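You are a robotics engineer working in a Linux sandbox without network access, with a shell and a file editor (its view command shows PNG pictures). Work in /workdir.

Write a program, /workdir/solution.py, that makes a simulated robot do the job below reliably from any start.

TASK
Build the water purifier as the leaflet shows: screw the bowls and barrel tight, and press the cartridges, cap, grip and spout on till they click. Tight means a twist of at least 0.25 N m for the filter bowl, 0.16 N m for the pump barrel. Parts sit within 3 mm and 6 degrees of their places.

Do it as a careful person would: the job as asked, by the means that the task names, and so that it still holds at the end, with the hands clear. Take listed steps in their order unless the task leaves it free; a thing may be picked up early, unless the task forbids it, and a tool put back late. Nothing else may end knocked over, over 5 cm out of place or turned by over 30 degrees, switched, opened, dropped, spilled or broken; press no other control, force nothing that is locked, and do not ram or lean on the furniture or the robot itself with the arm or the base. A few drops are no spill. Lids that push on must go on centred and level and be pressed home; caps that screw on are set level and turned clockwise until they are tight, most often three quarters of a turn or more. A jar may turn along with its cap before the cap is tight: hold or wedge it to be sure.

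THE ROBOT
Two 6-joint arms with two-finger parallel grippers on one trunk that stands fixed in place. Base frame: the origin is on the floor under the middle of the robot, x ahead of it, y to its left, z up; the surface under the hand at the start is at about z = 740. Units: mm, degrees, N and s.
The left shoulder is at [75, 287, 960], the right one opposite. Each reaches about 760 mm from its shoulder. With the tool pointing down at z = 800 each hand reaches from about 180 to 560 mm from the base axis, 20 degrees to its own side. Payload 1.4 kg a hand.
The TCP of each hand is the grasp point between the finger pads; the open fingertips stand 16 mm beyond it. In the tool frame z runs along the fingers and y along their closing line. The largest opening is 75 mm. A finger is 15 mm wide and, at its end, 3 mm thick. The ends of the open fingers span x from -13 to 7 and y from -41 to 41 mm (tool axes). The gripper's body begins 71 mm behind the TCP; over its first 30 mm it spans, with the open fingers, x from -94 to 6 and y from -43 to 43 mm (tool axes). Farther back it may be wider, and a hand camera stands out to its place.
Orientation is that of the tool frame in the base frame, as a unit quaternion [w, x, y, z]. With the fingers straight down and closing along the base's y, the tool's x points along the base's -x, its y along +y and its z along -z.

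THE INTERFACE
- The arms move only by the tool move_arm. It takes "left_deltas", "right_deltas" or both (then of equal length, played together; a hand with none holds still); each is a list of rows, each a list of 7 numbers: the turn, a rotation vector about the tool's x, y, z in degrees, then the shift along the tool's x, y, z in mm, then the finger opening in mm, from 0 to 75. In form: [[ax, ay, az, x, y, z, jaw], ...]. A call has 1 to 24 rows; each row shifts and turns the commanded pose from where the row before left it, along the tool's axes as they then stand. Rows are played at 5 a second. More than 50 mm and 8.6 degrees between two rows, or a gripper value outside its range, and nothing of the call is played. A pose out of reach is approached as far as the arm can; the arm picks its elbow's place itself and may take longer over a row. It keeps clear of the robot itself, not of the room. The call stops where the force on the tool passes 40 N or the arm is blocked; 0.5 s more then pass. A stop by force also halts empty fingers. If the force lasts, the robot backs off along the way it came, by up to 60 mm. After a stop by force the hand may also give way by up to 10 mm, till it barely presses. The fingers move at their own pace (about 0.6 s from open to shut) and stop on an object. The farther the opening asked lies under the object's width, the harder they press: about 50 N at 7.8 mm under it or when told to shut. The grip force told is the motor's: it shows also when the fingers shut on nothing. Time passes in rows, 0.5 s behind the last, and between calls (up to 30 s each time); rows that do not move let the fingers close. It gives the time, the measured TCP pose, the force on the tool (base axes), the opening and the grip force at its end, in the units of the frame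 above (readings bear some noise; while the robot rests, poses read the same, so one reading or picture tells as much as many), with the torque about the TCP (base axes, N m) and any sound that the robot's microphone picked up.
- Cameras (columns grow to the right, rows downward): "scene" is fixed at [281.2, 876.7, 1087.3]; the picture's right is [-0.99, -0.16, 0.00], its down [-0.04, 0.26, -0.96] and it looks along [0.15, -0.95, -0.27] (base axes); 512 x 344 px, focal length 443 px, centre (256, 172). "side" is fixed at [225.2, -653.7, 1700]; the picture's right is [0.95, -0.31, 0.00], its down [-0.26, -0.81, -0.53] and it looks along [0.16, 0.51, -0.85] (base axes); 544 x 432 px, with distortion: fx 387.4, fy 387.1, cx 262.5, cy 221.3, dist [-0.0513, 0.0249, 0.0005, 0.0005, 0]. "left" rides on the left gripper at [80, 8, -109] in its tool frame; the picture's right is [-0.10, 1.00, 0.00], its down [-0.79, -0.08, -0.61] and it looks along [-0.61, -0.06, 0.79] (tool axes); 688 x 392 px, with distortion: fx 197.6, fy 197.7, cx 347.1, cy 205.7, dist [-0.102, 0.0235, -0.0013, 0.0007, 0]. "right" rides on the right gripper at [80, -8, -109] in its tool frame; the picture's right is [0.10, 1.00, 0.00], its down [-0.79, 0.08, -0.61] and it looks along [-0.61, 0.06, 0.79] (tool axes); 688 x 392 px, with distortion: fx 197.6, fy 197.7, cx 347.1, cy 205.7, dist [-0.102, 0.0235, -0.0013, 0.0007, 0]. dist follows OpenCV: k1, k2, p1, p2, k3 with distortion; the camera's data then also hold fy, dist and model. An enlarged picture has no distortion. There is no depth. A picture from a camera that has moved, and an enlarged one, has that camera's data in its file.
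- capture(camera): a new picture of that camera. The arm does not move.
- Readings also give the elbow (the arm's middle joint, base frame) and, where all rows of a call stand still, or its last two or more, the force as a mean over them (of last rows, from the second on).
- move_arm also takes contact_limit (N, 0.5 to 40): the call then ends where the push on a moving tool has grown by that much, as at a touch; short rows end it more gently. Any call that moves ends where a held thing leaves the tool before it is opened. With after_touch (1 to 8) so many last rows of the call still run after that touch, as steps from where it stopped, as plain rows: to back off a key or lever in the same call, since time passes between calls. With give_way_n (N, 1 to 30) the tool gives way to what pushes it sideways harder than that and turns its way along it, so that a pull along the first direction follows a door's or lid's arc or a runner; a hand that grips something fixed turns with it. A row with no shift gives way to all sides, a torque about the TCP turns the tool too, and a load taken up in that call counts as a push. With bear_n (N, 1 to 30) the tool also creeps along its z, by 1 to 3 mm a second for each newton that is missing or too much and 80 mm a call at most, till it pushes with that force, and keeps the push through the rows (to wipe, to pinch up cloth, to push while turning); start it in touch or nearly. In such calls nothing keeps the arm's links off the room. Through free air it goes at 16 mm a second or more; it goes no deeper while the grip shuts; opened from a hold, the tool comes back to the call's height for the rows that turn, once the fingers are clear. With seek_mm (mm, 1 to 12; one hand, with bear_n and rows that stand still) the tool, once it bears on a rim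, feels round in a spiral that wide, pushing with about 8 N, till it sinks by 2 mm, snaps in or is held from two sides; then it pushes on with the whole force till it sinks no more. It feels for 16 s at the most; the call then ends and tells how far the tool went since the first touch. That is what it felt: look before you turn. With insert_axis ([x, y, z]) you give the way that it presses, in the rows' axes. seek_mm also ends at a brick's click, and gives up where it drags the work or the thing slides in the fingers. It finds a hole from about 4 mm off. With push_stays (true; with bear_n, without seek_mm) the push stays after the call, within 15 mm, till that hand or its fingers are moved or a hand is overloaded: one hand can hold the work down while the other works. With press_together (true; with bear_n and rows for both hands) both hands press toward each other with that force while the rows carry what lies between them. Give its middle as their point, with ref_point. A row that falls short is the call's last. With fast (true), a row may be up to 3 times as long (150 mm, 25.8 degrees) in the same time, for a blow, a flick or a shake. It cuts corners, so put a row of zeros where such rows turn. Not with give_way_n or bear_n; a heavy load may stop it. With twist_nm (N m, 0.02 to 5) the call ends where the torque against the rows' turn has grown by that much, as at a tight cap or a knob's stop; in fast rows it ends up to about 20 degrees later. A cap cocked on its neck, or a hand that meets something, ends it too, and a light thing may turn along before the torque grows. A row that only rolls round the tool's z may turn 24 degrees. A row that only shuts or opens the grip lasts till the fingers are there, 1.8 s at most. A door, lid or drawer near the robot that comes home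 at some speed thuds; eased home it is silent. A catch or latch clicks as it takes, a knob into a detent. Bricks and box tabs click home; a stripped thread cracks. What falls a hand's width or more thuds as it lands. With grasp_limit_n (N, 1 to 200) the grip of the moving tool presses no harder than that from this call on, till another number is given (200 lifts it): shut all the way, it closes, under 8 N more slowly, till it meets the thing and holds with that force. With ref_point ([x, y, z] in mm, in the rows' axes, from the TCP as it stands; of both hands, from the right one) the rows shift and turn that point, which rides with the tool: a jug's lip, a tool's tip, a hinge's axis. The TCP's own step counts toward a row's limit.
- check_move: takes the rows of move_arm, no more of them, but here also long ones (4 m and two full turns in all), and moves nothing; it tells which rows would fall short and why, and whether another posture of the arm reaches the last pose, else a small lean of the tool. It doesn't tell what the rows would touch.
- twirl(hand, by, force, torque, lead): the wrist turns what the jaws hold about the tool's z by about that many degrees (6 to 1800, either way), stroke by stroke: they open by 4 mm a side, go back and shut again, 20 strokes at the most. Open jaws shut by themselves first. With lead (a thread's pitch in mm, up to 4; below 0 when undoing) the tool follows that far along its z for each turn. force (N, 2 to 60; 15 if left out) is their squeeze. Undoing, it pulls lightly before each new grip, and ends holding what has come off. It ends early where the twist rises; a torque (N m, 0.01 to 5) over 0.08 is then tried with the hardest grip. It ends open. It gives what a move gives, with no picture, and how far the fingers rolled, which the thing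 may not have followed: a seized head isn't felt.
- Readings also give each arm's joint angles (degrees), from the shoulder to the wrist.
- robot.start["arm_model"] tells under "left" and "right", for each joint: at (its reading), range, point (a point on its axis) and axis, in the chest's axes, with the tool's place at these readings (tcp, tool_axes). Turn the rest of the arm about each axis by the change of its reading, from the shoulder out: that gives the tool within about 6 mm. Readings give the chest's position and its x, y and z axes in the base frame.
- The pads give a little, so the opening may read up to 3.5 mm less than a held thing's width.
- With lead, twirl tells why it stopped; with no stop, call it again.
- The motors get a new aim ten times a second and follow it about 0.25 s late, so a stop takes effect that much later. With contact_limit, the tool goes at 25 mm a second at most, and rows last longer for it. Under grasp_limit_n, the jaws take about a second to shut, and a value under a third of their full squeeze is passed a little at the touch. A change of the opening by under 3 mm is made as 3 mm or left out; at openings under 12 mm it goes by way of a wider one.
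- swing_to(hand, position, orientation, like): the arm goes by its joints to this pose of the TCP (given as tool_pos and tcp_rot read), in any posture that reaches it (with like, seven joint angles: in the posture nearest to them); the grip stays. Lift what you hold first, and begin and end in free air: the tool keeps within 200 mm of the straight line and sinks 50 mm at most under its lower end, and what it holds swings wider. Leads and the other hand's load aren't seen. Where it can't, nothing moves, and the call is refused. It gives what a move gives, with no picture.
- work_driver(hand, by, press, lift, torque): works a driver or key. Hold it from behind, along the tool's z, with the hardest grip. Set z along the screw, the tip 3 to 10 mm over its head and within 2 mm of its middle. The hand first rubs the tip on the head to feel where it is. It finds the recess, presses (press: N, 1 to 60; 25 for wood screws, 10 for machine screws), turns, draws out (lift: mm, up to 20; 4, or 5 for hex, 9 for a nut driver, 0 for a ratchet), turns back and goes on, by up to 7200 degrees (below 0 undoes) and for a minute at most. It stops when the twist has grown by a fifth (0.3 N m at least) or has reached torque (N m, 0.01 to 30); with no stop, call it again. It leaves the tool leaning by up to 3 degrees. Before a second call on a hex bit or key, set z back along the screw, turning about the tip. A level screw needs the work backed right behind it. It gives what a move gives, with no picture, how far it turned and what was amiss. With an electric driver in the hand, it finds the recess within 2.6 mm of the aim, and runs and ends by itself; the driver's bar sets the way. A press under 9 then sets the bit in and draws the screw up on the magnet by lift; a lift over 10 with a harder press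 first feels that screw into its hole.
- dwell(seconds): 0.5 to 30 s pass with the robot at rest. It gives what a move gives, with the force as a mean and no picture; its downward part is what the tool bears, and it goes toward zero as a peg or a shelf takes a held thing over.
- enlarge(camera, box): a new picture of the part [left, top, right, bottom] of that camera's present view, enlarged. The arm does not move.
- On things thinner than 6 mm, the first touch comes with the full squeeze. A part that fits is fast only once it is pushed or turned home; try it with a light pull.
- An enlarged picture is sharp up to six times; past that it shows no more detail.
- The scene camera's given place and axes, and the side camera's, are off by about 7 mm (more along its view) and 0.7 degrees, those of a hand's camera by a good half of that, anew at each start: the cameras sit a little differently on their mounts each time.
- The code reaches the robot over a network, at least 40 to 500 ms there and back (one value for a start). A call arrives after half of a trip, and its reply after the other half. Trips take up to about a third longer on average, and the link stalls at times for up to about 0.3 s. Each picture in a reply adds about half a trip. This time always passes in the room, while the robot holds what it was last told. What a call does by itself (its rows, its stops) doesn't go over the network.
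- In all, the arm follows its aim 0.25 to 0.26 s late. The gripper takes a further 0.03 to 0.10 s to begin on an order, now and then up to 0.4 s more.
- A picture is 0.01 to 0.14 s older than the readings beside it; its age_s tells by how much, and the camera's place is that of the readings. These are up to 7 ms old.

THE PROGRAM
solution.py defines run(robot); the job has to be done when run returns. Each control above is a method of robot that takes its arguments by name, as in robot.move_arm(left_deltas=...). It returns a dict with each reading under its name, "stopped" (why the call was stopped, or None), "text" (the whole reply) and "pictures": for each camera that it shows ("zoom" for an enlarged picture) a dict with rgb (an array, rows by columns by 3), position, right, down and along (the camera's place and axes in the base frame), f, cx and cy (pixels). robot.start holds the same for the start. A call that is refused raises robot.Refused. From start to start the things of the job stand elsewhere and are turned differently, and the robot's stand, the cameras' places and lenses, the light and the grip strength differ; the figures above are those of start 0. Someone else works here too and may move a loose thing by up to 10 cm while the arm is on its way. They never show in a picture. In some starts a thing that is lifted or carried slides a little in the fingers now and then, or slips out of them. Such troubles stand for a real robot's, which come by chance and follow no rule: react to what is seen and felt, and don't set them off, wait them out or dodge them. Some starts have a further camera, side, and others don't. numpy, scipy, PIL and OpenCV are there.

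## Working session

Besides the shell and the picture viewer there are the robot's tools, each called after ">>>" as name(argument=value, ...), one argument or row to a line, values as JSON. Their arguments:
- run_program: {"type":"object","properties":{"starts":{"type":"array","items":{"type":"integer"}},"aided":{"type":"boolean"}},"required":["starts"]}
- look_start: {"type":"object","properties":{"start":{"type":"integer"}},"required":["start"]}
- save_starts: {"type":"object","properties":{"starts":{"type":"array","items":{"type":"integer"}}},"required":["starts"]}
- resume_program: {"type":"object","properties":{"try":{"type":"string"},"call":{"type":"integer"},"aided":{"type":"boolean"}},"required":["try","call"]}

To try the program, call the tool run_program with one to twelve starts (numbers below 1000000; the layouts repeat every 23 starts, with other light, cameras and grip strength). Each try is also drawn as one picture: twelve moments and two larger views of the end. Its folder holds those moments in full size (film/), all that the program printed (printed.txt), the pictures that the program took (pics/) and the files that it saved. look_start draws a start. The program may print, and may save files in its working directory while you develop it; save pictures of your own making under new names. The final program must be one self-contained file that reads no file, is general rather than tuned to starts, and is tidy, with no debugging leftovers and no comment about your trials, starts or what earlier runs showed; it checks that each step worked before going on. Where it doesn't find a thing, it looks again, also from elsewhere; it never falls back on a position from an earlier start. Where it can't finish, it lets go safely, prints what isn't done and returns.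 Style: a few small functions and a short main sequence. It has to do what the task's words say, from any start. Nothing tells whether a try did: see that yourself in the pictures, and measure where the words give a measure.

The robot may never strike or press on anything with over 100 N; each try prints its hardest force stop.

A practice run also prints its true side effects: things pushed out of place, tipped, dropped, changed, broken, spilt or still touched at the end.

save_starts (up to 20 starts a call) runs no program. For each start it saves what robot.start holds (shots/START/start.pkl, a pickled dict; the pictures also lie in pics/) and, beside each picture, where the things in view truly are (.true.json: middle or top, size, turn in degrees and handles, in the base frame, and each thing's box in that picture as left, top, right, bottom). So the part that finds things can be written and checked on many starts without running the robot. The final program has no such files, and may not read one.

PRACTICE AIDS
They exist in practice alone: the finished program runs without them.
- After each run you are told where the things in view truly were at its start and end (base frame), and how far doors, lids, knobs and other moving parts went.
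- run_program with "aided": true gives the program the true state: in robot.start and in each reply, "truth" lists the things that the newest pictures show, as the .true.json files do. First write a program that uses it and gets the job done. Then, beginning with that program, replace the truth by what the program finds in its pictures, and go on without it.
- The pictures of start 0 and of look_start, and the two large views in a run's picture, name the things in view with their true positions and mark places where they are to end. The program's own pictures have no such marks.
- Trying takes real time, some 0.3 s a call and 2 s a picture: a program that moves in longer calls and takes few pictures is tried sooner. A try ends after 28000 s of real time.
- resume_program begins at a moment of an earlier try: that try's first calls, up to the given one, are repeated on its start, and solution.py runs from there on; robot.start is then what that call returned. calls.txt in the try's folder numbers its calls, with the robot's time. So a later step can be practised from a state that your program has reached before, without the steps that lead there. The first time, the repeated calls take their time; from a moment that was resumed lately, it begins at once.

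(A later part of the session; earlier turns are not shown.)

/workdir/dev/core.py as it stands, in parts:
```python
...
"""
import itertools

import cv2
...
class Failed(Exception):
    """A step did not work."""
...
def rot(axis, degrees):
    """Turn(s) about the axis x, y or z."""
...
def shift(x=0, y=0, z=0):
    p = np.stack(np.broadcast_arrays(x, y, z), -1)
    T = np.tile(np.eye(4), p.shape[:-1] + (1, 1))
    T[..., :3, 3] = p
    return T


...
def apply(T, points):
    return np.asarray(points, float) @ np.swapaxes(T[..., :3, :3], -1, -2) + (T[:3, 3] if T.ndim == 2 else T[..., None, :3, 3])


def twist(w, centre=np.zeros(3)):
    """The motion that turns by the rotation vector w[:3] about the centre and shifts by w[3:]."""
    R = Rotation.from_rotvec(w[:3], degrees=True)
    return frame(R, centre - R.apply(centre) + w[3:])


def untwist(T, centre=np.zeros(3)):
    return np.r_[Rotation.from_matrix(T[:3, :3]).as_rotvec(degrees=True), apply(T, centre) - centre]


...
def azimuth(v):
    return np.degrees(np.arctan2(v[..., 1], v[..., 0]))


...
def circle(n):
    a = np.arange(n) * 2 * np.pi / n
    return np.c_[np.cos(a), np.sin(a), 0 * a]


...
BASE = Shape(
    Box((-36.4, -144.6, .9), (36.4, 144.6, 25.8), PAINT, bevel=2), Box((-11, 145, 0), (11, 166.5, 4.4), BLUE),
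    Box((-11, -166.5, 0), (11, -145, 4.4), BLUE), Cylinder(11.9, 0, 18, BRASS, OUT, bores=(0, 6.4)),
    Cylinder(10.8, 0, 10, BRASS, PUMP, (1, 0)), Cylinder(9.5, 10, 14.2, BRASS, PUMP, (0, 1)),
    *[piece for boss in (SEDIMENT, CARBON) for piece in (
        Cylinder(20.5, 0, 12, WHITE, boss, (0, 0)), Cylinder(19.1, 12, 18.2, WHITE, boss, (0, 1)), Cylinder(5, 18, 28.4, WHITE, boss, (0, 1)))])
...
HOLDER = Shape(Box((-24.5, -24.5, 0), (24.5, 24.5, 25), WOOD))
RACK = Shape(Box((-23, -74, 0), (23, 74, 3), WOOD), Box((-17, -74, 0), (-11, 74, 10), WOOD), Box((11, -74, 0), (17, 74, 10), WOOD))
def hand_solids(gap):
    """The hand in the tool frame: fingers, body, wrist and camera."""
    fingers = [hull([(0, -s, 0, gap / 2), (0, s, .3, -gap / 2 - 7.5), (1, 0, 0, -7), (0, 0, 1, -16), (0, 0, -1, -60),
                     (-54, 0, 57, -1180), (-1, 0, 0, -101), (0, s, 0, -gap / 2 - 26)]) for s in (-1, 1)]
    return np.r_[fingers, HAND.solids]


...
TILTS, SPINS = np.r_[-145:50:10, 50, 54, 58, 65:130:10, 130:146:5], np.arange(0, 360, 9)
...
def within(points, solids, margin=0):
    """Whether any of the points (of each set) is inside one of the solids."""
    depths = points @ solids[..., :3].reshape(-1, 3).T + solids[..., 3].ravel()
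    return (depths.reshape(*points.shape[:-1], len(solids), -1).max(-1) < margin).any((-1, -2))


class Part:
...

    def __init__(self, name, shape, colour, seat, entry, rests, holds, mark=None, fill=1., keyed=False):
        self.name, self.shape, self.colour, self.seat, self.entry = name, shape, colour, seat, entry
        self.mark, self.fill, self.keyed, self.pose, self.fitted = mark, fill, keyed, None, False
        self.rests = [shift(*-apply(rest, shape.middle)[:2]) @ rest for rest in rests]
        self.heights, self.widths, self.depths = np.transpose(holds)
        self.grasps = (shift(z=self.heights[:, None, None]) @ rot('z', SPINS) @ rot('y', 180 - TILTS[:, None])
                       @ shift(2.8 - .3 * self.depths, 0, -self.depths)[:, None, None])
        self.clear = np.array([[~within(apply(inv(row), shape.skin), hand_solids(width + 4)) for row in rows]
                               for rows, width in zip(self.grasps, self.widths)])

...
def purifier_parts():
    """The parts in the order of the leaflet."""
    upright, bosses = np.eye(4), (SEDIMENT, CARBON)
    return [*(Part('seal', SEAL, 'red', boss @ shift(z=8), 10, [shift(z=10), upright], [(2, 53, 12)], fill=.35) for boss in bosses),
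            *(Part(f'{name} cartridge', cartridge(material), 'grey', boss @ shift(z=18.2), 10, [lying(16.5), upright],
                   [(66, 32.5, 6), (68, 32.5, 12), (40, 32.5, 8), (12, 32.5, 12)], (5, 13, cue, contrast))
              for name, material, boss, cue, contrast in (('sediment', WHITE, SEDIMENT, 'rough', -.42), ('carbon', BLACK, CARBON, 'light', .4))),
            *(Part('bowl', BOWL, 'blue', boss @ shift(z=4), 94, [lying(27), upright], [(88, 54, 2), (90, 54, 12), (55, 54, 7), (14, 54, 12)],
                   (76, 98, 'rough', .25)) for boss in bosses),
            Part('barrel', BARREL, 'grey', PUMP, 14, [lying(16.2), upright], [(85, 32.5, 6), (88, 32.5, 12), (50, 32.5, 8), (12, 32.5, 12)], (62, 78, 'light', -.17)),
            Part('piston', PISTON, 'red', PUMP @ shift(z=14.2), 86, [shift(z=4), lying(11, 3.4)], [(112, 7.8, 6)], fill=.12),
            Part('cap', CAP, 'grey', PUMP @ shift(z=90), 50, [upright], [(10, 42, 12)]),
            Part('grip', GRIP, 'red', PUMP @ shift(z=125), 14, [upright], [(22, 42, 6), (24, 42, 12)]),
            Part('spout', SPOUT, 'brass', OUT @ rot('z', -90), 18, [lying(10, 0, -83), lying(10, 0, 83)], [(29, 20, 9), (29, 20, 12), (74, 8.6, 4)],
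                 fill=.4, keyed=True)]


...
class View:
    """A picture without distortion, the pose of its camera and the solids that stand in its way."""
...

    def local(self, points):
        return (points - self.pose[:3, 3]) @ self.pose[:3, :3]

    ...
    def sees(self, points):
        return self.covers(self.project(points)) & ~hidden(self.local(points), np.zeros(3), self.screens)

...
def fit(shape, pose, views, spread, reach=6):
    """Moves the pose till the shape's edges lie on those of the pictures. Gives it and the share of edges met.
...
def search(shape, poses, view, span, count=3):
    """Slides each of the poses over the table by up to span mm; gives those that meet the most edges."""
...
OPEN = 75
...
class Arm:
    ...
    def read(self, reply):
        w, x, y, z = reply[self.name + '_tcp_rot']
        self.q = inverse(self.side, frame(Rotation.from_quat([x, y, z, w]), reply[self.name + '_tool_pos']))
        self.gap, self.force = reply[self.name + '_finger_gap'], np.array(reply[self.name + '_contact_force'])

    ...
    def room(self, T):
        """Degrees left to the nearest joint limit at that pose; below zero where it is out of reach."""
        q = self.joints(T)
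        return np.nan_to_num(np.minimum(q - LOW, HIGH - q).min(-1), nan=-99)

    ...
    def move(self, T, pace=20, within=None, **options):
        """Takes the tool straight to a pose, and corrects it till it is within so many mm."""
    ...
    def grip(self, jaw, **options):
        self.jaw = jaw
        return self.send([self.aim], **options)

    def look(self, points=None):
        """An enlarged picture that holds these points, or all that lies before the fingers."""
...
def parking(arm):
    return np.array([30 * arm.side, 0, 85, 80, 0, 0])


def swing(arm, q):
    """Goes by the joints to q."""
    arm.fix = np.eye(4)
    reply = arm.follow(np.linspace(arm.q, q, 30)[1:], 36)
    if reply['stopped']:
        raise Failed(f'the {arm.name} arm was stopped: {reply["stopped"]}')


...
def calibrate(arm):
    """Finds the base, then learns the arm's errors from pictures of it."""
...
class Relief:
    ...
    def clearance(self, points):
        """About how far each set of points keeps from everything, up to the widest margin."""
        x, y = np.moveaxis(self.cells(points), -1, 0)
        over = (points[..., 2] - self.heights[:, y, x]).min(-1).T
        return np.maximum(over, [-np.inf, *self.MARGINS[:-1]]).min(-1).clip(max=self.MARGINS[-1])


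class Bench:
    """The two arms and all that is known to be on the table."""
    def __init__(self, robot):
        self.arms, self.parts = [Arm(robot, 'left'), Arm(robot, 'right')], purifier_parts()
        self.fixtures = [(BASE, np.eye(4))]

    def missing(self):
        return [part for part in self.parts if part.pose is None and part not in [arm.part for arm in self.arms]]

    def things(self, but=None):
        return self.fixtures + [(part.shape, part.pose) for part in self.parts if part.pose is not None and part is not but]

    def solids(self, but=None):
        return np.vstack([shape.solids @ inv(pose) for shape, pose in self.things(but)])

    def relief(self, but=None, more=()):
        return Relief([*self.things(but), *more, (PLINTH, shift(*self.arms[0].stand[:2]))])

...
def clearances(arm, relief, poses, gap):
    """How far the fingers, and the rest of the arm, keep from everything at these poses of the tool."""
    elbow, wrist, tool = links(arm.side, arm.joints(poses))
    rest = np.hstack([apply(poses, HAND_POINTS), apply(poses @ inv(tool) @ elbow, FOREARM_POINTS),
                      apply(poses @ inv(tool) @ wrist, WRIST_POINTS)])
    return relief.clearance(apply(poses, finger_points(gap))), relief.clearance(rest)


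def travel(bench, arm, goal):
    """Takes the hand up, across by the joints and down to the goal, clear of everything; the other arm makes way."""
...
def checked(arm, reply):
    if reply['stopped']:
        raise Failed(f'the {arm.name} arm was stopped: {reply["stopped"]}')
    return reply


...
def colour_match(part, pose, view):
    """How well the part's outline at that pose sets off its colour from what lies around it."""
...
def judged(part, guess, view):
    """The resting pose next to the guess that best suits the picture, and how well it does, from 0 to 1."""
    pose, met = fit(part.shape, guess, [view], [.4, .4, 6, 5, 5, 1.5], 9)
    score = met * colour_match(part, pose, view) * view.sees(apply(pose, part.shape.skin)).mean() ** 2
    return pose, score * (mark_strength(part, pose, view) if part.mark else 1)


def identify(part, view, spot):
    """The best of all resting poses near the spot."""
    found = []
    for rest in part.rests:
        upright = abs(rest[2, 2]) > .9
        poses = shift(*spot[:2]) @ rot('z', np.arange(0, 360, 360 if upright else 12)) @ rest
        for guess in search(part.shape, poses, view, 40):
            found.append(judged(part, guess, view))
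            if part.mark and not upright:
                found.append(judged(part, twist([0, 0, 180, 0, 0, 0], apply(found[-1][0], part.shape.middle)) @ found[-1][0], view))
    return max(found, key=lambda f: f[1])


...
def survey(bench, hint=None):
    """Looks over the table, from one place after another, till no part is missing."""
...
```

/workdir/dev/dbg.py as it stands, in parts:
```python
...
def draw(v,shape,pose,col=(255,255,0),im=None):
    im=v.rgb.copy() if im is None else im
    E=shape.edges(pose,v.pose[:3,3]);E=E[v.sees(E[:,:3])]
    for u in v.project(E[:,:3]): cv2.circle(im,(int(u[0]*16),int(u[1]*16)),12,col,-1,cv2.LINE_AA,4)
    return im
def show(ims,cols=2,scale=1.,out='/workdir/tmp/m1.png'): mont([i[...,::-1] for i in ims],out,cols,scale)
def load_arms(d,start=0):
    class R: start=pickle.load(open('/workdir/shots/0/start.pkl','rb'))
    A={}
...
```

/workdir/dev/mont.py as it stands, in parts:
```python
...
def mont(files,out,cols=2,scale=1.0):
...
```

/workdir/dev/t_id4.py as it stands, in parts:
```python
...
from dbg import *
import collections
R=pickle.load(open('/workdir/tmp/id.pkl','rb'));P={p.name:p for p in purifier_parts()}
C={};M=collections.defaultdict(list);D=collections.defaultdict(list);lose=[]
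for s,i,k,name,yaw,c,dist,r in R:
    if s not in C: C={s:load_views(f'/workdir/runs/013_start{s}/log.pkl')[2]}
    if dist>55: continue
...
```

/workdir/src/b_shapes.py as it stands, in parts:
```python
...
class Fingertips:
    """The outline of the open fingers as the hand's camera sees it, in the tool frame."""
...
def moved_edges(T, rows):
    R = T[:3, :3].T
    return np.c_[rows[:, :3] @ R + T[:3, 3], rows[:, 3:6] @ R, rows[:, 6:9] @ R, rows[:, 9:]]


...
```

```bash
cd /workdir; cat > src/h_plan.py <<'E'
# ---------------------------------------------------------------- planning the grasps

HOVER, SLACK = 50, 14


def tool_costs(arm, relief, tools, gap, lift=HOVER, slope=.2):
    """What it costs to come down to each of these poses of the tool; infinite where the arm can't.

    slope: how far the fingers' closing line may be off the level.
    """
    costs = np.full(tools.shape[:-2], np.inf)
    able = (tools[..., 2, 2] < -.1) & (abs(tools[..., 2, 1]) < slope)
    able[able] = np.minimum(arm.room(tools[able]), arm.room(shift(z=lift) @ tools[able])) > 1
    if able.any():
        fingers, rest = clearances(arm, relief, tools[able], min(gap, OPEN))
        cost = 1 + 3 / arm.room(tools[able]) + 8 / (fingers + 3).clip(.1) + 10 / rest.clip(.1) + 4 * tools[able][:, 2, 1] ** 2
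        costs[able] = np.where((fingers > -2) & (rest > 3), cost, np.inf)
    return costs


def grasp_costs(arm, relief, part, pose, lift=HOVER):
    """The costs of all grasps of the part at that pose."""
    costs = np.full(part.clear.shape, np.inf)
    for hold, clear in enumerate(part.clear):
        costs[hold, clear] = tool_costs(arm, relief, pose @ part.grasps[hold, clear], part.widths[hold] + SLACK, lift) + part.depths[hold] / 8
    return costs


def fitting_costs(part, grasps):
    """A slanting hand, high on the part, sees and reaches best when the part is fitted."""
    tilt = np.degrees(np.arctan2(-grasps[..., 2, 0], -grasps[..., 2, 2]))
    height = (part.heights.max() - grasps[..., 2, 3]).clip(0)
    return np.where((tilt > 8) & (tilt < 70), ((tilt - 40) / 20) ** 2 + height / 20, np.inf)


def any_spin(part, costs):
    """A round part may be turned about its axis as one likes."""
    return costs if part.keyed else costs.min(-1, keepdims=True) + 0 * SPINS


def resting_places(bench, relief, part, count=40):
    """Free places on the table, within easy reach, to set the part down on."""
    places = []
    for _ in range(2000):
        rest = part.rests[bench.rng.integers(len(part.rests))]
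        spot = bench.arms[0].stand[:2] + bench.rng.uniform([290, -420], [500, 420])
        pose = shift(*spot) @ rot('z', bench.rng.uniform(0, 360)) @ rest
        points = apply(pose, part.shape.skin)
        if len(places) < count and points[:, 2].min() < 2 and relief.clearance(points * [1, 1, 0] + 17 * Z) >= 16:
            places.append(pose)
    return places


class Plan:
    """The cheapest ways to a part's seat, by way of resting places where the grasp has to change.

    onward: for each arm and grasp, the cost of the rest of the way. from_there: the same for each of the places.
    """

    def __init__(self, bench, part, relief):
        self.part, self.relief, self.places = part, relief, resting_places(bench, relief, part)
        seat = [grasp_costs(arm, relief, part, part.seat, part.entry + 12) + fitting_costs(part, part.grasps) for arm in bench.arms]
        costs = np.array([[grasp_costs(arm, relief, part, pose) for arm in bench.arms] for pose in self.places])
        self.onward = any_spin(part, np.array(seat))
        for _ in range(3):
            self.from_there = (costs + self.onward).min((1, 2, 3, 4))
            self.onward = np.minimum(self.onward, (any_spin(part, costs).T + self.from_there).T.min(0))

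    def first_grasp(self, arms, relief):
        """The best way to pick the part up: cost, arm, grasp, opening, and how far askew the fingers shut."""
        part, ways = self.part, []
        kinds = [(0, SLACK), (0, SLACK / 2)] + [(askew, OPEN) for askew in (20, -20, 35, -35, 50, -50) if abs(part.pose[2, 2]) < .5]
        for (arm, onward), (askew, slack), hold in itertools.product(zip(arms, self.onward), kinds, range(len(part.widths))):
            pose, gap = turned(part, hold, askew), min(part.widths[hold] + slack, OPEN)
            able = part.clear[hold] & np.isfinite(onward[hold])
            tools = pose @ part.grasps[hold, able]
            costs = tool_costs(arm, relief, tools, gap, slope=.85) + onward[hold, able]
            if askew:
                near = np.isfinite(costs)
                costs[near] += np.where(within(apply(inv(tools[near]) @ part.pose, part.shape.skin), hand_solids(gap), 2.5), np.inf, 0)
                costs += 0 if relief.clearance(apply(pose, part.shape.skin) + 3 * Z) > 0 else np.inf
            if len(costs):
                extra = part.depths[hold] / 8 + (3 + abs(askew) / 8 if askew else SLACK / slack)
                ways.append(Grasp(costs.min() + extra, arm, hold, part.grasps[hold, able][costs.argmin()], gap, askew))
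        return min(ways, key=lambda way: way.cost)

    def next_stop(self, arm, may_fit=True):
        """Where the held part had best go: whether to its seat, and the part's pose there."""
        part, spins, gap = self.part, rot('z', np.arange(0, 360, 360 if self.part.keyed else 5)), arm.gap + SLACK
        poses = np.array([part.seat, *self.places])[:, None] @ spins
        costs = np.r_[tool_costs(arm, self.relief, poses[:1] @ inv(arm.hold), gap, part.entry + 12) + fitting_costs(part, inv(arm.hold)),
                      tool_costs(arm, self.relief, poses[1:] @ inv(arm.hold), gap) + self.from_there[:, None]]
        costs[0] += 0 if may_fit else np.inf
        best = np.unravel_index(costs.argmin(), costs.shape)
        if np.isinf(costs[best]):
            raise Failed(f'the {part.name} is held so that it can go nowhere')
        return best[0] == 0, poses[best]


Grasp = collections.namedtuple('Grasp', 'cost arm hold tool gap askew')


def turned(part, hold, askew):
    """The part's pose once the fingers, shutting askew, have turned it about the place of their hold."""
    return twist([0, 0, askew, 0, 0, 0], apply(part.pose, part.heights[hold] * Z)) @ part.pose


E
cat > src/i_hands.py <<'E'
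# ---------------------------------------------------------------- picking up and setting down

def box_round(shape, pose, margin):
    points = apply(pose, shape.skin)
    return np.vstack([points[::3] + margin * way for way in (X, Y, Z, -X, -Y, -Z)])


def look_again(bench, arm, part):
    """Measures from close by where the resting part is; gives how far off it was, or marks it as missing."""
    view = arm.look(box_round(part.shape, part.pose, 18)).behind(bench.solids(but=part))
    yaws = (0,) if abs(part.pose[2, 2]) > .9 else (-14, -7, 0, 7, 14)
    guesses = search(part.shape, [twist([0, 0, yaw, 0, 0, 0], part.middle) @ part.pose for yaw in yaws], view, 20)
    pose, score = max((judged(part, guess, view) for guess in guesses), key=lambda f: f[1])
    note('look_again', view, part.shape, pose, score=score, off=untwist(pose @ inv(part.pose), part.middle))
    if score < .2:
        hint, part.pose = part.middle, None
        survey(bench, hint)
        return np.inf
    off, part.pose = norm(apply(pose, part.shape.skin) - apply(part.pose, part.shape.skin), axis=1).max(), pose
    return off


def measure_hold(arm, view=None, spread=1):
    """Measures how the held part sits between the fingers; gives the share of its edges that are met."""
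    view = copy.copy(view or arm.look(box_round(arm.part.shape, arm.pose @ arm.hold, 8)))
    view.pose, before = arm.mount, arm.hold
    arm.hold, met = fit(arm.part.shape, arm.hold, [view], spread * np.array([1, 3, 1, 3, .6, 3]), 14 * spread)
    note('hold', view, arm.part.shape, arm.hold, met=met, off=untwist(arm.hold @ inv(before), apply(before, arm.part.shape.middle)))
    return met


def pick_up(bench, part, grasp):
    """Takes the part; False where it turns out to lie elsewhere than was thought."""
    arm, arm.jaw = grasp.arm, grasp.gap
    travel(bench, arm, shift(z=HOVER) @ turned(part, grasp.hold, grasp.askew) @ grasp.tool)
    if look_again(bench, arm, part) > 16:
        return False
    tool = turned(part, grasp.hold, grasp.askew) @ grasp.tool
    arm.move(shift(z=35) @ tool @ shift(z=-12), within=1.5)
    arm.move(tool @ shift(z=-12), 12, contact_limit=15)
    reply = arm.move(tool, 6, within=1, contact_limit=15)
    note('at grasp', off=untwist(inv(tool) @ arm.pose), stopped=reply['stopped'])
    arm.grip(0, grasp_limit_n=part.squeeze)
    note('gripped', gap=arm.gap, width=part.widths[grasp.hold])
    arm.part, arm.hold = part, inv(arm.pose) @ turned(part, grasp.hold, grasp.askew)
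    arm.hold[1, 3] -= apply(arm.hold, part.heights[grasp.hold] * Z)[1]
    part.pose = None
    checked(arm, arm.move(shift(z=HOVER) @ arm.pose, 12))
    measure_hold(arm)
    return True


def let_go(arm, pose):
    """Opens the fingers and lifts the hand off the part, which stays at that pose."""
    arm.part.pose, arm.part = pose, None
    arm.grip(min(arm.gap + SLACK + 2, OPEN))
    arm.move(shift(z=HOVER) @ arm.pose, 12)


def set_down(bench, arm, pose):
    part = arm.part
    travel(bench, arm, shift(z=25) @ pose @ inv(arm.hold))
    measure_hold(arm)
    arm.move(shift(z=6) @ pose @ inv(arm.hold), 10, within=1.5)
    arm.move(shift(z=-1.5) @ pose @ inv(arm.hold), 4)
    note('set down', off=untwist(inv(pose) @ arm.pose @ arm.hold))
    let_go(arm, min((shift(*pose[:2, 3]) @ rot('z', azimuth(pose[:3, 2]) * (rest[2, 2] < .9)) @ shift(*-rest[:2, 3]) @ rest for rest in part.rests),
                    key=lambda rest: norm((rest - pose)[2, 2 * (not part.keyed):] * [1, 1, 1, .1][2 * (not part.keyed):])))


def bring(bench, part):
    """Gets the part into a hand that can fit it; gives that arm and the part's seat, turned to suit the arm."""
    plan = Plan(bench, part, bench.relief(part))
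    for _ in range(8):
        grasp = plan.first_grasp(bench.arms, plan.relief)
        note('grasp', part=part.name, cost=grasp.cost, arm=grasp.arm.name, hold=grasp.hold, askew=grasp.askew, gap=grasp.gap,
             tilt=np.degrees(np.arctan2(-grasp.tool[2, 0], -grasp.tool[2, 2])))
        if np.isinf(grasp.cost):
            raise Failed(f'the {part.name} cannot be reached')
        if pick_up(bench, part, grasp):
            to_seat, pose = plan.next_stop(grasp.arm)
            if to_seat:
                return grasp.arm, pose
            set_down(bench, grasp.arm, pose)
    raise Failed(f'the {part.name} could not be got hold of')


E
cat > src/j_fit.py <<'E'
# ---------------------------------------------------------------- fitting the parts

def sight(bench, arm, seat, guide):
    """Corrects the hand's pose and the part's hold from one picture of the held part and of the guide that it goes onto."""
    part, (shape, pose) = arm.part, guide
    held = arm.pose @ arm.hold
    mouth = apply(seat, (part.entry - 20) * Z + 42 * circle(8))
    view = arm.look(np.vstack([box_round(part.shape, held, 6), mouth]))
    measure_hold(arm, view, .7)
    others = [other.solids @ inv(place) for other, place in bench.things() if other is not shape]
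    view = view.behind(np.vstack([part.shape.solids @ inv(arm.pose @ arm.hold), *others]))
    seen, met = fit(shape, pose, [view], [.4, .4, .4, 3, 3, 3], 14)
    note('sight', view, shape, seen, met=met, off=untwist(seen @ inv(pose), seat[:3, 3]))
    arm.fix = pose @ inv(seen) @ arm.fix


def line_up(bench, arm, seat, height, guide=(BASE, np.eye(4))):
    """Brings the held part to that height over its seat, as the camera sees it."""
    for _ in range(4):
        sight(bench, arm, seat, guide)
        goal = shift(z=height) @ seat
        off = untwist(inv(goal) @ arm.pose @ arm.hold)
        note('line up', off=off)
        if norm(off[3:5]) < .6 and norm(off[:2]) < .8 and abs(off[5]) < 3:
            break
        arm.move(goal @ inv(arm.hold), 8, within=.5)


E
python3 - <<'E'
s=open('/workdir/src/c_view.py').read()
s=s.replace('''    def local(self, points):''','''    def behind(self, solids):
        """The same view with further solids in its way."""
        view = copy.copy(self)
        view.screens = np.r_[self.screens, solids @ self.pose]
        return view

    def local(self, points):''')
open('/workdir/src/c_view.py','w').write(s)
s=open('/workdir/src/g_find.py').read()
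s=s.replace("score = met * colour_match(part, pose, view) * view.sees(apply(pose, part.shape.skin)).mean() ** 2\n    return pose, score *","return pose, met * colour_match(part, pose, view) *")
s=s.replace("    return max(found, key=lambda f: f[1])\n","    return max(((pose, score * view.sees(apply(pose, part.shape.skin)).mean() ** 2) for pose, score in found), key=lambda f: f[1])\n")
open('/workdir/src/g_find.py','w').write(s)
s=open('/workdir/src/c_parts.py').read()
s=s.replace("fill=1., keyed=False):","fill=1., keyed=False, squeeze=200):").replace("        self.mark, self.fill, self.keyed, self.pose, self.fitted = mark, fill, keyed, None, False","        self.mark, self.fill, self.keyed, self.squeeze, self.pose, self.fitted = mark, fill, keyed, squeeze, None, False").replace("fill=.35)","fill=.35, squeeze=3)")
open('/workdir/src/c_parts.py','w').write(s)
s=open('/workdir/src/f_bench.py').read()
s=s.replace("self.fixtures = [(BASE, np.eye(4))]","self.fixtures, self.rng = [(BASE, np.eye(4))], np.random.default_rng(0)")
open('/workdir/src/f_bench.py','w').write(s)
s=open('/workdir/src/a_head.py').read()
s=s.replace("import itertools\n","import collections\nimport copy\nimport itertools\n")
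open('/workdir/src/a_head.py','w').write(s)
E
cat > src/k_main.py <<'E'
# ---------------------------------------------------------------- the job

def get_ready(bench):
    """Calibrates both arms on the base and finds all parts and their stands."""
    for arm in bench.arms:
        swing(arm, parking(arm))
    for arm in bench.arms:
        arm.stand = bench.arms[0].stand
        calibrate(arm)
    survey(bench)
    a, b, piston = (part.middle * [1, 1, 0] for part in bench.parts if part.name in ('seal', 'piston'))
    bench.fixtures += [(RACK, shift(*(a + b) / 2) @ rot('z', azimuth(a - b) - 90)), (HOLDER, shift(*piston))]
E
cat > dev/build.sh <<'E'
#!/bin/sh
cat /workdir/src/[a-z]_*.py > /workdir/dev/core.py
echo '

def note(*a, **k): pass' >> /workdir/dev/core.py
E
cat > dev/harness.py <<'E'
"""dev only: logging, checkpoints"""
from dbg import *
import core,os,traceback
class Proxy:
    def __init__(s,robot,n=0): s.__dict__.update(r=robot,n=n,t=0,last=None,start=robot.start,Refused=robot.Refused,trace=[])
    def __getattr__(s,k):
        f=getattr(s.r,k)
        def g(**kw):
            s.n+=1;s.last=r=f(**kw);s.t=r.get('time_s',s.t)
            if k!='enlarge':
                x=r['text'];snd=[l for l in x.split('\n') if 'sound' in l.lower() or 'click' in l or 'thud' in l or 'crack' in l]
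                if r['stopped'] or snd: note('!',stopped=r['stopped'],sound=snd)
            return r
        return g
P=[None];NP=[0]
def fmt(v):
    if isinstance(v,(float,np.floating)): return '%.2f'%v
    if isinstance(v,np.ndarray): return '['+' '.join('%.1f'%x for x in v.ravel())+']'
    return str(v)
def note(tag,view=None,shape=None,pose=None,**k):
    pic=''
    if view is not None:
        NP[0]+=1;pic=' #%d'%NP[0];os.makedirs('n',exist_ok=True)
        cv2.imwrite('n/%d.jpg'%NP[0],draw(view,shape,pose)[...,::-1] if shape is not None else view.rgb[...,::-1])
        pickle.dump((tag,view.rgb,view.f,view.centre,view.pose,view.screens,pose),open('n/%d.pkl'%NP[0],'wb'))
    with open('log.txt','a') as f: f.write('%d %.0fs %s%s %s\n'%(P[0].n,P[0].t,tag,pic,' '.join(a+'='+fmt(b) for a,b in k.items())))
core.note=note
def start(robot):
    P[0]=Proxy(robot);return Bench(P[0])
def save(B,name):
    st=dict(n=P[0].n,arms=[{k:(B.parts.index(v) if k=='part' and v else v) for k,v in a.__dict__.items() if k!='robot'} for a in B.arms],
        parts=[(p.pose,p.fitted) for p in B.parts],fixtures=[([k for k,v in vars(core).items() if v is s][0],p) for s,p in B.fixtures])
    pickle.dump(st,open(name+'.ck','wb'));note('checkpoint '+name)
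def load(robot,path):
    st=pickle.load(open('/workdir/runs/'+path+'.ck','rb'))
    class R: start=pickle.load(open('/workdir/shots/0/start.pkl','rb'))
    B=Bench(R);P[0]=Proxy(robot or type('R',(),dict(start=None,Refused=None)),st['n'])
    for a,d in zip(B.arms,st['arms']):
        a.__dict__.update(d);a.robot=P[0]
        if a.part is not None: a.part=B.parts[a.part]
    for p,(pose,f) in zip(B.parts,st['parts']): p.pose,p.fitted=pose,f
    B.fixtures=[(getattr(core,k),p) for k,p in st['fixtures']]
    return B
def snap(tag,cam='side'):
    note(tag);P[0].capture(camera=cam)
def guarded(f):
    def run(robot):
        try: f(robot)
        except Exception: note('EXC '+traceback.format_exc()[-700:]);print('EXC',traceback.format_exc()[-200:])
    return run
E
cat > dev/pics.py <<'E'
import sys,cv2; sys.path.insert(0,'/workdir/dev')
from mont import mont
d=sys.argv[1];cols=int(sys.argv[2]);ims=[]
for a in sys.argv[3:]:
    for i in (range(int(a.split('-')[0]),int(a.split('-')[1])+1) if '-' in a else [int(a)]):
        im=cv2.imread(f'/workdir/runs/{d}/n/{i}.jpg');cv2.putText(im,str(i),(5,30),0,1,(0,255,0),2);ims.append(im)
mont(ims,'/workdir/tmp/m1.png',cols,min(1,1.9/cols))
E
sh dev/build.sh; cat > solution.py <<'E'
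import sys; sys.path.insert(0,'/workdir/dev')
from harness import *
@guarded
def run(robot):
    B=start(robot);get_ready(B)
    for p in B.parts: note(p.name,at=p.middle-B.arms[0].stand*[1,1,0],ax=p.pose[:3,2])
    save(B,'ready')
    arm,seat=bring(B,B.parts[0]);save(B,'seal')
    travel(B,arm,shift(z=arm.part.entry+8)@seat@inv(arm.hold))
    line_up(B,arm,seat,arm.part.entry+5);save(B,'seal over')
E
```

```text
(no output)
```

>>> run_program(
  starts=[0],
)

```text
start 0: the program ran to its end; ended at 176 s after 97 calls; force stops 0; side effects: none; picture: runs/014_start0/film.png
truly, at the start (base frame, mm): bowl seal middle [450.0, -288.0, 752.0], turned -90.0 degrees; bowl seal middle [450.0, -372.0, 752.0], turned -90.0 degrees; pump piston middle [560.0, 210.0, 806.0], turned -90.0 degrees; sediment cartridge middle [383.0, -9.0, 756.0], turned -63.0 degrees; carbon cartridge middle [615.0, 27.0, 756.0], turned -49.0 degrees; filter bowl middle [381.0, -492.0, 767.0], turned 25.0 degrees; filter bowl middle [543.0, -371.0, 767.0], turned 85.0 degrees; pump barrel middle [302.0, 174.0, 756.0], turned -18.0 degrees; barrel cap middle [380.0, 353.0, 747.0], turned 163.0 degrees; pump grip middle [415.0, 178.0, 755.0], turned -10.0 degrees; purifier spout middle [672.0, -201.0, 747.0], turned -150.0 degrees
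truly, at the end (base frame, mm): bowl seal middle [460.0, -290.0, 752.0], turned -98.0 degrees; bowl seal middle [450.0, -372.0, 752.0], turned -90.0 degrees; pump piston middle [560.0, 210.0, 806.0], turned -90.0 degrees; sediment cartridge middle [383.0, -9.0, 756.0], turned -63.0 degrees; carbon cartridge middle [615.0, 27.0, 756.0], turned -49.0 degrees; filter bowl middle [381.0, -492.0, 767.0], turned 25.0 degrees; filter bowl middle [543.0, -371.0, 767.0], turned 85.0 degrees; pump barrel middle [302.0, 174.0, 756.0], turned -18.0 degrees; barrel cap middle [380.0, 353.0, 747.0], turned 163.0 degrees; pump grip middle [415.0, 178.0, 755.0], turned -10.0 degrees; purifier spout middle [672.0, -201.0, 747.0], turned -150.0 degrees
EXC (f'the {arm.name} arm was stopped: {reply["stopped"]}')
core.Failed: the right arm was stopped: stopped in row 6 (right hand): the held thing left the tool; the commanded pose is now the measured one
```

```bash
cd /workdir; cat $(ls -d runs/*|tail -1)/log.txt
```

```text
85 153s seal at=[444.1 -282.9 10.7] ax=[0.0 0.0 1.0]
85 153s seal at=[443.9 -366.8 11.2] ax=[0.0 -0.0 1.0]
85 153s sediment cartridge at=[379.5 -3.2 14.4] ax=[0.5 -0.9 -0.0]
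85 153s carbon cartridge at=[613.2 31.5 14.4] ax=[0.7 -0.8 -0.0]
85 153s bowl at=[540.2 -368.3 27.6] ax=[-0.1 -1.0 0.0]
85 153s bowl at=[374.1 -486.1 28.3] ax=[-0.9 -0.4 -0.0]
85 153s barrel at=[296.8 179.6 16.7] ax=[-1.0 0.3 0.0]
85 153s piston at=[557.1 214.0 66.7] ax=[0.0 -0.0 1.0]
85 153s cap at=[375.2 358.4 7.9] ax=[0.0 -0.0 1.0]
85 153s grip at=[409.6 183.7 14.4] ax=[0.0 -0.0 1.0]
85 153s spout at=[671.9 -195.0 7.2] ax=[-0.5 0.9 0.0]
85 153s checkpoint ready 
85 153s grasp part=seal cost=9.95 arm=right hold=0 askew=0 gap=67 tilt=35.00
87 161s look_again #1 score=0.94 off=[-0.4 0.2 0.3 2.4 -0.1 0.5]
95 172s at grasp off=[0.0 0.1 0.0 0.3 0.1 0.0] stopped=None
96 174s gripped gap=38.40 width=53
97 176s ! stopped=stopped in row 6 (right hand): the held thing left the tool; the commanded pose is now the measured one sound=[]
97 176s EXC bot)
         ~^^^^^^^
  File "solution.py", line 8, in run
    arm,seat=bring(B,B.parts[0]);save(B,'seal')
             ~~~~~^^^^^^^^^^^^^^
  File "/workdir/dev/core.py", line 1071, in bring
    if pick_up(bench, part, grasp):
       ~~~~~~~^^^^^^^^^^^^^^^^^^^^
  File "/workdir/dev/core.py", line 1039, in pick_up
    checked(arm, arm.move(shift(z=HOVER) @ arm.pose, 12))
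    ~~~~~~~^^^^^^^^^^^^^^^^^^^^^^^^^^^^^^^^^^^^^^^^^^^^^^
  File "/workdir/dev/core.py", line 768, in checked
    raise Failed(f'the {arm.name} arm was stopped: {reply["stopped"]}')
core.Failed: the right arm was stopped: stopped in row 6 (right hand): the held thing left the tool; the commanded pose is now the measured one
 
```

```bash
cd /workdir; cat > solution.py <<'E'
import sys; sys.path.insert(0,'/workdir/dev')
from harness import *
@guarded
def run(robot):
    B=load(robot,'014_start0/ready');part=B.parts[0]
    plan=Plan(B,part,B.relief(part));g=plan.first_grasp(B.arms,plan.relief);arm=g.arm;arm.jaw=g.gap
    travel(B,arm,shift(z=HOVER)@part.pose@g.tool);look_again(B,arm,part)
    tool=part.pose@g.tool
    arm.move(shift(z=25)@tool,within=1.5);arm.move(tool,6,within=1);save(B,'at')
    box=box_round(SEAL,part.pose,12)
    for jaw in(56,52,49,46,43):
        r=arm.grip(jaw);note('jaw',arm.look(box),SEAL,part.pose,jaw=jaw,gap=arm.gap,f=r['right_grip_force'])
        if jaw<53:
            arm.move(shift(z=15)@tool,5);note('up',arm.look(box),gap=arm.gap);arm.move(tool,5,within=1)
E
```

```text
(no output)
```

>>> resume_program(
  try="014_start0",
  call=85,
)

```text
start 0: the program ran to its end; ended at 210 s after 46 calls; force stops 1, the hardest at 40 N; side effects: wp seal0 is still touched; picture: runs/015_start0/film.png
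truly, at the start (base frame, mm): bowl seal middle [450.0, -288.0, 752.0], turned -90.0 degrees; bowl seal middle [450.0, -372.0, 752.0], turned -90.0 degrees; pump piston middle [560.0, 210.0, 806.0], turned -90.0 degrees; sediment cartridge middle [383.0, -9.0, 756.0], turned -63.0 degrees; carbon cartridge middle [615.0, 27.0, 756.0], turned -49.0 degrees; filter bowl middle [381.0, -492.0, 767.0], turned 25.0 degrees; filter bowl middle [543.0, -371.0, 767.0], turned 85.0 degrees; pump barrel middle [302.0, 174.0, 756.0], turned -18.0 degrees; barrel cap middle [380.0, 353.0, 747.0], turned 163.0 degrees; pump grip middle [415.0, 178.0, 755.0], turned -10.0 degrees; purifier spout middle [672.0, -201.0, 747.0], turned -150.0 degrees
truly, at the end (base frame, mm): bowl seal middle [459.0, -286.0, 752.0], turned -95.0 degrees; bowl seal middle [450.0, -372.0, 752.0], turned -90.0 degrees; pump piston middle [560.0, 210.0, 806.0], turned -90.0 degrees; sediment cartridge middle [383.0, -9.0, 756.0], turned -63.0 degrees; carbon cartridge middle [615.0, 27.0, 756.0], turned -49.0 degrees; filter bowl middle [381.0, -492.0, 767.0], turned 25.0 degrees; filter bowl middle [543.0, -371.0, 767.0], turned 85.0 degrees; pump barrel middle [302.0, 174.0, 756.0], turned -18.0 degrees; barrel cap middle [380.0, 353.0, 747.0], turned 163.0 degrees; pump grip middle [415.0, 178.0, 755.0], turned -10.0 degrees; purifier spout middle [672.0, -201.0, 747.0], turned -150.0 degrees
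```

```bash
cd /workdir; d=$(ls runs|tail -1); cat runs/$d/log.txt; python3 dev/pics.py $d 3 2-10
```

```text
87 167s look_again #1 score=0.94 off=[-0.3 0.2 0.2 2.3 -0.3 0.6]
93 174s checkpoint at 
95 175s jaw #2 jaw=56 gap=56.10 f=0.00
97 176s jaw #3 jaw=52 gap=52.20 f=1.40
99 178s up #4 gap=52.20
106 185s jaw #5 jaw=49 gap=49.20 f=1.30
108 186s up #6 gap=49.20
115 194s jaw #7 jaw=46 gap=45.60 f=0.00
117 195s up #8 gap=45.90
122 201s ! stopped=stopped in row 2 (right hand): the force on the tool passed its limit at 40 N (the readings are from after the stop); the commanded pose is now the measured one sound=[]
124 202s jaw #9 jaw=43 gap=42.90 f=0.20
126 204s up #10 gap=42.90
```

View /workdir/tmp/m1.png

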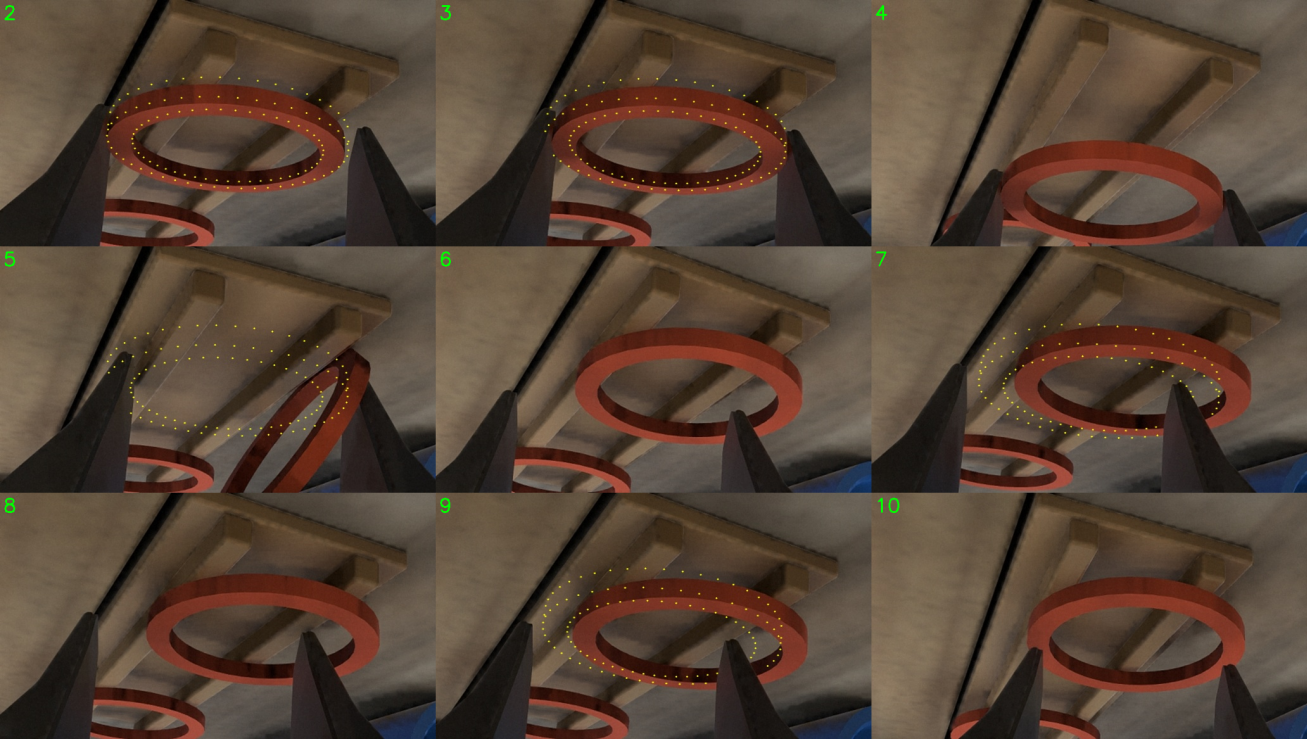

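```bash
cd /workdir; cat >> dev/harness.py <<'E'
def getview(run,i):
    tag,rgb,f,c,pose,screens,p=pickle.load(open(f'/workdir/runs/{run}/n/{i}.pkl','rb'))
    return View(dict(rgb=rgb,f=f,cx=c[0]+.5,cy=c[1]+.5),pose,screens),p
E
python3 - <<'E'
import sys; sys.path.insert(0,'/workdir/dev')
from harness import *
B=load(None,'015_start0/at');a=B.arms[1];ims=[]
print(untwist(a.mount@inv(a.told_mount),a.told_mount[:3,3]))
for i in(1,2,3,4):
    v,p=getview('015_start0',i)
    if p is None: p=shift(z=15)@q
    q,met=fit(SEAL,p,[v],[5,5,5,9,9,9],25);q,met=fit(SEAL,q,[v],[5,5,5,9,9,9],8)
    tool=v.pose@inv(a.mount)
    print(i,round(met,2),apply(q,SEAL.middle),q[:3,2],'in tool',apply(inv(tool)@q,SEAL.middle),'tool',tool[:3,3])
    im=draw(v,SEAL,q);v.screens=v.screens[:0];
    class F:
        def edges(s,pose,eye):
            E=Fingertips().edges(np.eye(4),eye);E[:,1]-=np.sign(E[:,1])*(75-[0,67,56.1,52.2,52.2][i])/2;return moved_edges(pose,E)
    ims.append(draw(v,F(),tool,(0,255,0),im))
show(ims,2,.95)
E
```

```text
[-0.2  -0.13 -0.2  -0.35  2.19 -2.57]
1 0.94 [ -62.23 -259.12   11.21] [0.01 0.01 1.  ] in tool [23.72  4.95 51.98] tool [ -69.26 -251.28   67.58]
2 0.92 [ -61.94 -261.17   11.66] [0.01 0.01 1.  ] in tool [-0.52 -1.1  12.52] tool [ -63.2  -253.56   21.59]
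3 0.9 [ -60.06 -261.94   11.12] [0.01 0.01 1.  ] in tool [-1.03  0.39 14.06] tool [ -63.15 -253.56   22.03]
4 0.84 [ -57.63 -260.77   24.78] [-0.    0.02  1.  ] in tool [-0.22  0.4  15.67] tool [ -60.97 -252.08   37.39]
```

View /workdir/tmp/m1.png

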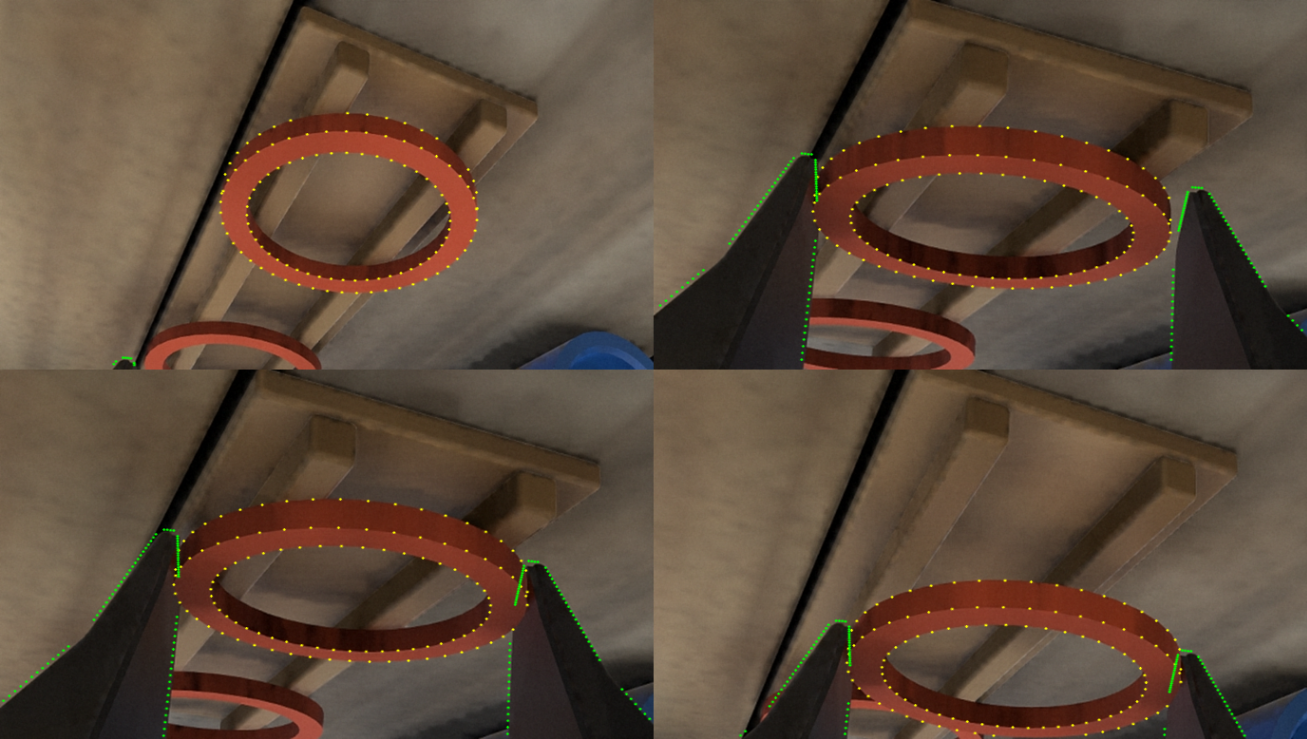

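```bash
cd /workdir; cat > solution.py <<'E'
import sys; sys.path.insert(0,'/workdir/dev')
from harness import *
@guarded
def run(robot):
    B=load(robot,'014_start0/ready');part=B.parts[0];arm=B.arms[1];arm.jaw=67
    G=shift(z=2)@rot('y',180-25)@shift(-2,0,-9.5)
    travel(B,arm,shift(z=HOVER)@part.pose@G);look_again(B,arm,part)
    def seen(tag,**k):
        v=arm.look(box_round(SEAL,arm.pose@inv(G),12));v.pose=arm.mount
        q,met=fit(SEAL,inv(G),[v],[9]*6,30);q,met=fit(SEAL,q,[v],[9]*6,8)
        note(tag,v,SEAL,q,met=met,c=apply(q,SEAL.middle),ax=100*q[:3,2],gap=arm.gap,F=arm.force,**k);return q
    for jaw in(52,50,47,43):
        tool=part.pose@G
        arm.move(shift(z=20)@tool,within=1.5);arm.move(tool,6,contact_limit=10)
        seen('open')
        arm.grip(56);r=arm.grip(jaw);seen('jaw',jaw=jaw,f=r['right_grip_force'])
        up=arm.move(shift(z=40)@tool,12);P[0].dwell(seconds=5);q=seen('up')
        arm.move(shift(z=1)@tool,8,contact_limit=10);arm.grip(67);arm.move(shift(z=50)@tool,12);look_again(B,arm,part)
E
```

```text
(no output)
```

>>> resume_program(
  try="014_start0",
  call=85,
)

```text
start 0: the program ran to its end; ended at 256 s after 68 calls; force stops 0; side effects: none; picture: runs/016_start0/film.png
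truly, at the start (base frame, mm): bowl seal middle [450.0, -288.0, 752.0], turned -90.0 degrees; bowl seal middle [450.0, -372.0, 752.0], turned -90.0 degrees; pump piston middle [560.0, 210.0, 806.0], turned -90.0 degrees; sediment cartridge middle [383.0, -9.0, 756.0], turned -63.0 degrees; carbon cartridge middle [615.0, 27.0, 756.0], turned -49.0 degrees; filter bowl middle [381.0, -492.0, 767.0], turned 25.0 degrees; filter bowl middle [543.0, -371.0, 767.0], turned 85.0 degrees; pump barrel middle [302.0, 174.0, 756.0], turned -18.0 degrees; barrel cap middle [380.0, 353.0, 747.0], turned 163.0 degrees; pump grip middle [415.0, 178.0, 755.0], turned -10.0 degrees; purifier spout middle [672.0, -201.0, 747.0], turned -150.0 degrees
truly, at the end (base frame, mm): bowl seal middle [501.0, -275.0, 742.0], turned -11.0 degrees; bowl seal middle [450.0, -372.0, 752.0], turned -90.0 degrees; pump piston middle [560.0, 210.0, 806.0], turned -90.0 degrees; sediment cartridge middle [383.0, -9.0, 756.0], turned -63.0 degrees; carbon cartridge middle [615.0, 27.0, 756.0], turned -49.0 degrees; filter bowl middle [381.0, -492.0, 767.0], turned 25.0 degrees; filter bowl middle [543.0, -371.0, 767.0], turned 85.0 degrees; pump barrel middle [302.0, 174.0, 756.0], turned -18.0 degrees; barrel cap middle [380.0, 353.0, 747.0], turned 163.0 degrees; pump grip middle [415.0, 178.0, 755.0], turned -10.0 degrees; purifier spout middle [672.0, -201.0, 747.0], turned -150.0 degrees
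```

```bash
cd /workdir; d=$(ls runs|tail -1); cat runs/$d/log.txt; python3 dev/pics.py $d 4 2-17
```

```text
87 163s look_again #1 score=0.94 off=[-0.0 -0.0 0.0 2.9 1.1 0.1]
92 169s open #2 met=0.89 c=[1.8 -2.4 10.6] ax=[-42.3 0.6 -90.6] gap=66.90 F=[-2.0 0.3 3.4]
95 172s jaw #3 met=0.86 c=[0.7 0.4 12.7] ax=[-41.4 0.4 -91.0] gap=52.20 F=[-0.9 0.5 0.7] jaw=52 f=0.30
98 179s up #4 met=0.11 c=[5.3 -2.9 5.9] ax=[-44.1 -3.9 -89.6] gap=51.90 F=[-0.4 -0.1 -1.8]
102 185s look_again #5 score=0.94 off=[-0.0 -0.1 0.0 6.2 0.0 0.6]
109 192s open #6 met=0.91 c=[6.0 0.1 12.8] ax=[-43.4 0.0 -90.1] gap=66.90 F=[-2.1 0.2 5.2]
112 194s jaw #7 met=0.86 c=[4.1 0.4 16.0] ax=[-41.8 -0.2 -90.8] gap=50.40 F=[-1.8 0.0 5.3] jaw=50 f=1.90
115 202s up #8 met=0.14 c=[12.5 -0.9 -3.1] ax=[-48.1 -1.5 -87.7] gap=50.10 F=[1.7 -0.4 -3.2]
119 207s look_again #9 score=0.19 off=[-0.1 0.1 0.0 21.4 2.1 -0.7]
127 218s open #10 met=0.84 c=[1.4 -0.8 14.5] ax=[-49.3 0.3 -87.0] gap=66.90 F=[-1.8 0.0 5.9]
130 220s jaw #11 met=0.78 c=[-5.8 0.9 27.5] ax=[-45.2 1.0 -89.2] gap=47.10 F=[-1.5 0.0 2.3] jaw=47 f=1.20
133 228s up #12 met=0.17 c=[10.6 -0.6 3.8] ax=[-65.5 -7.9 -75.1] gap=47.10 F=[1.2 -0.6 -2.4]
137 234s look_again #13 score=0.89 off=[-0.1 -0.0 0.0 5.8 6.3 -0.3]
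143 240s open #14 met=0.86 c=[4.4 -3.1 15.5] ax=[-42.6 0.2 -90.5] gap=66.90 F=[-1.9 1.5 8.3]
146 242s jaw #15 met=0.18 c=[4.4 0.4 13.2] ax=[-50.7 2.2 -86.1] gap=42.90 F=[-2.7 1.0 5.2] jaw=43 f=1.00
149 249s up #16 met=0.12 c=[-2.2 0.2 13.1] ax=[-27.2 0.5 -96.2] gap=42.90 F=[1.2 -0.6 -2.2]
150 253s ! stopped=stopped in row 6 (right hand): the force on the tool changed by as much as was asked; the commanded pose now lies on the row's line, as far along as the tool got sound=[]
153 255s look_again #17 score=0.88 off=[-0.2 0.0 0.0 0.5 -2.1 -0.1]
```

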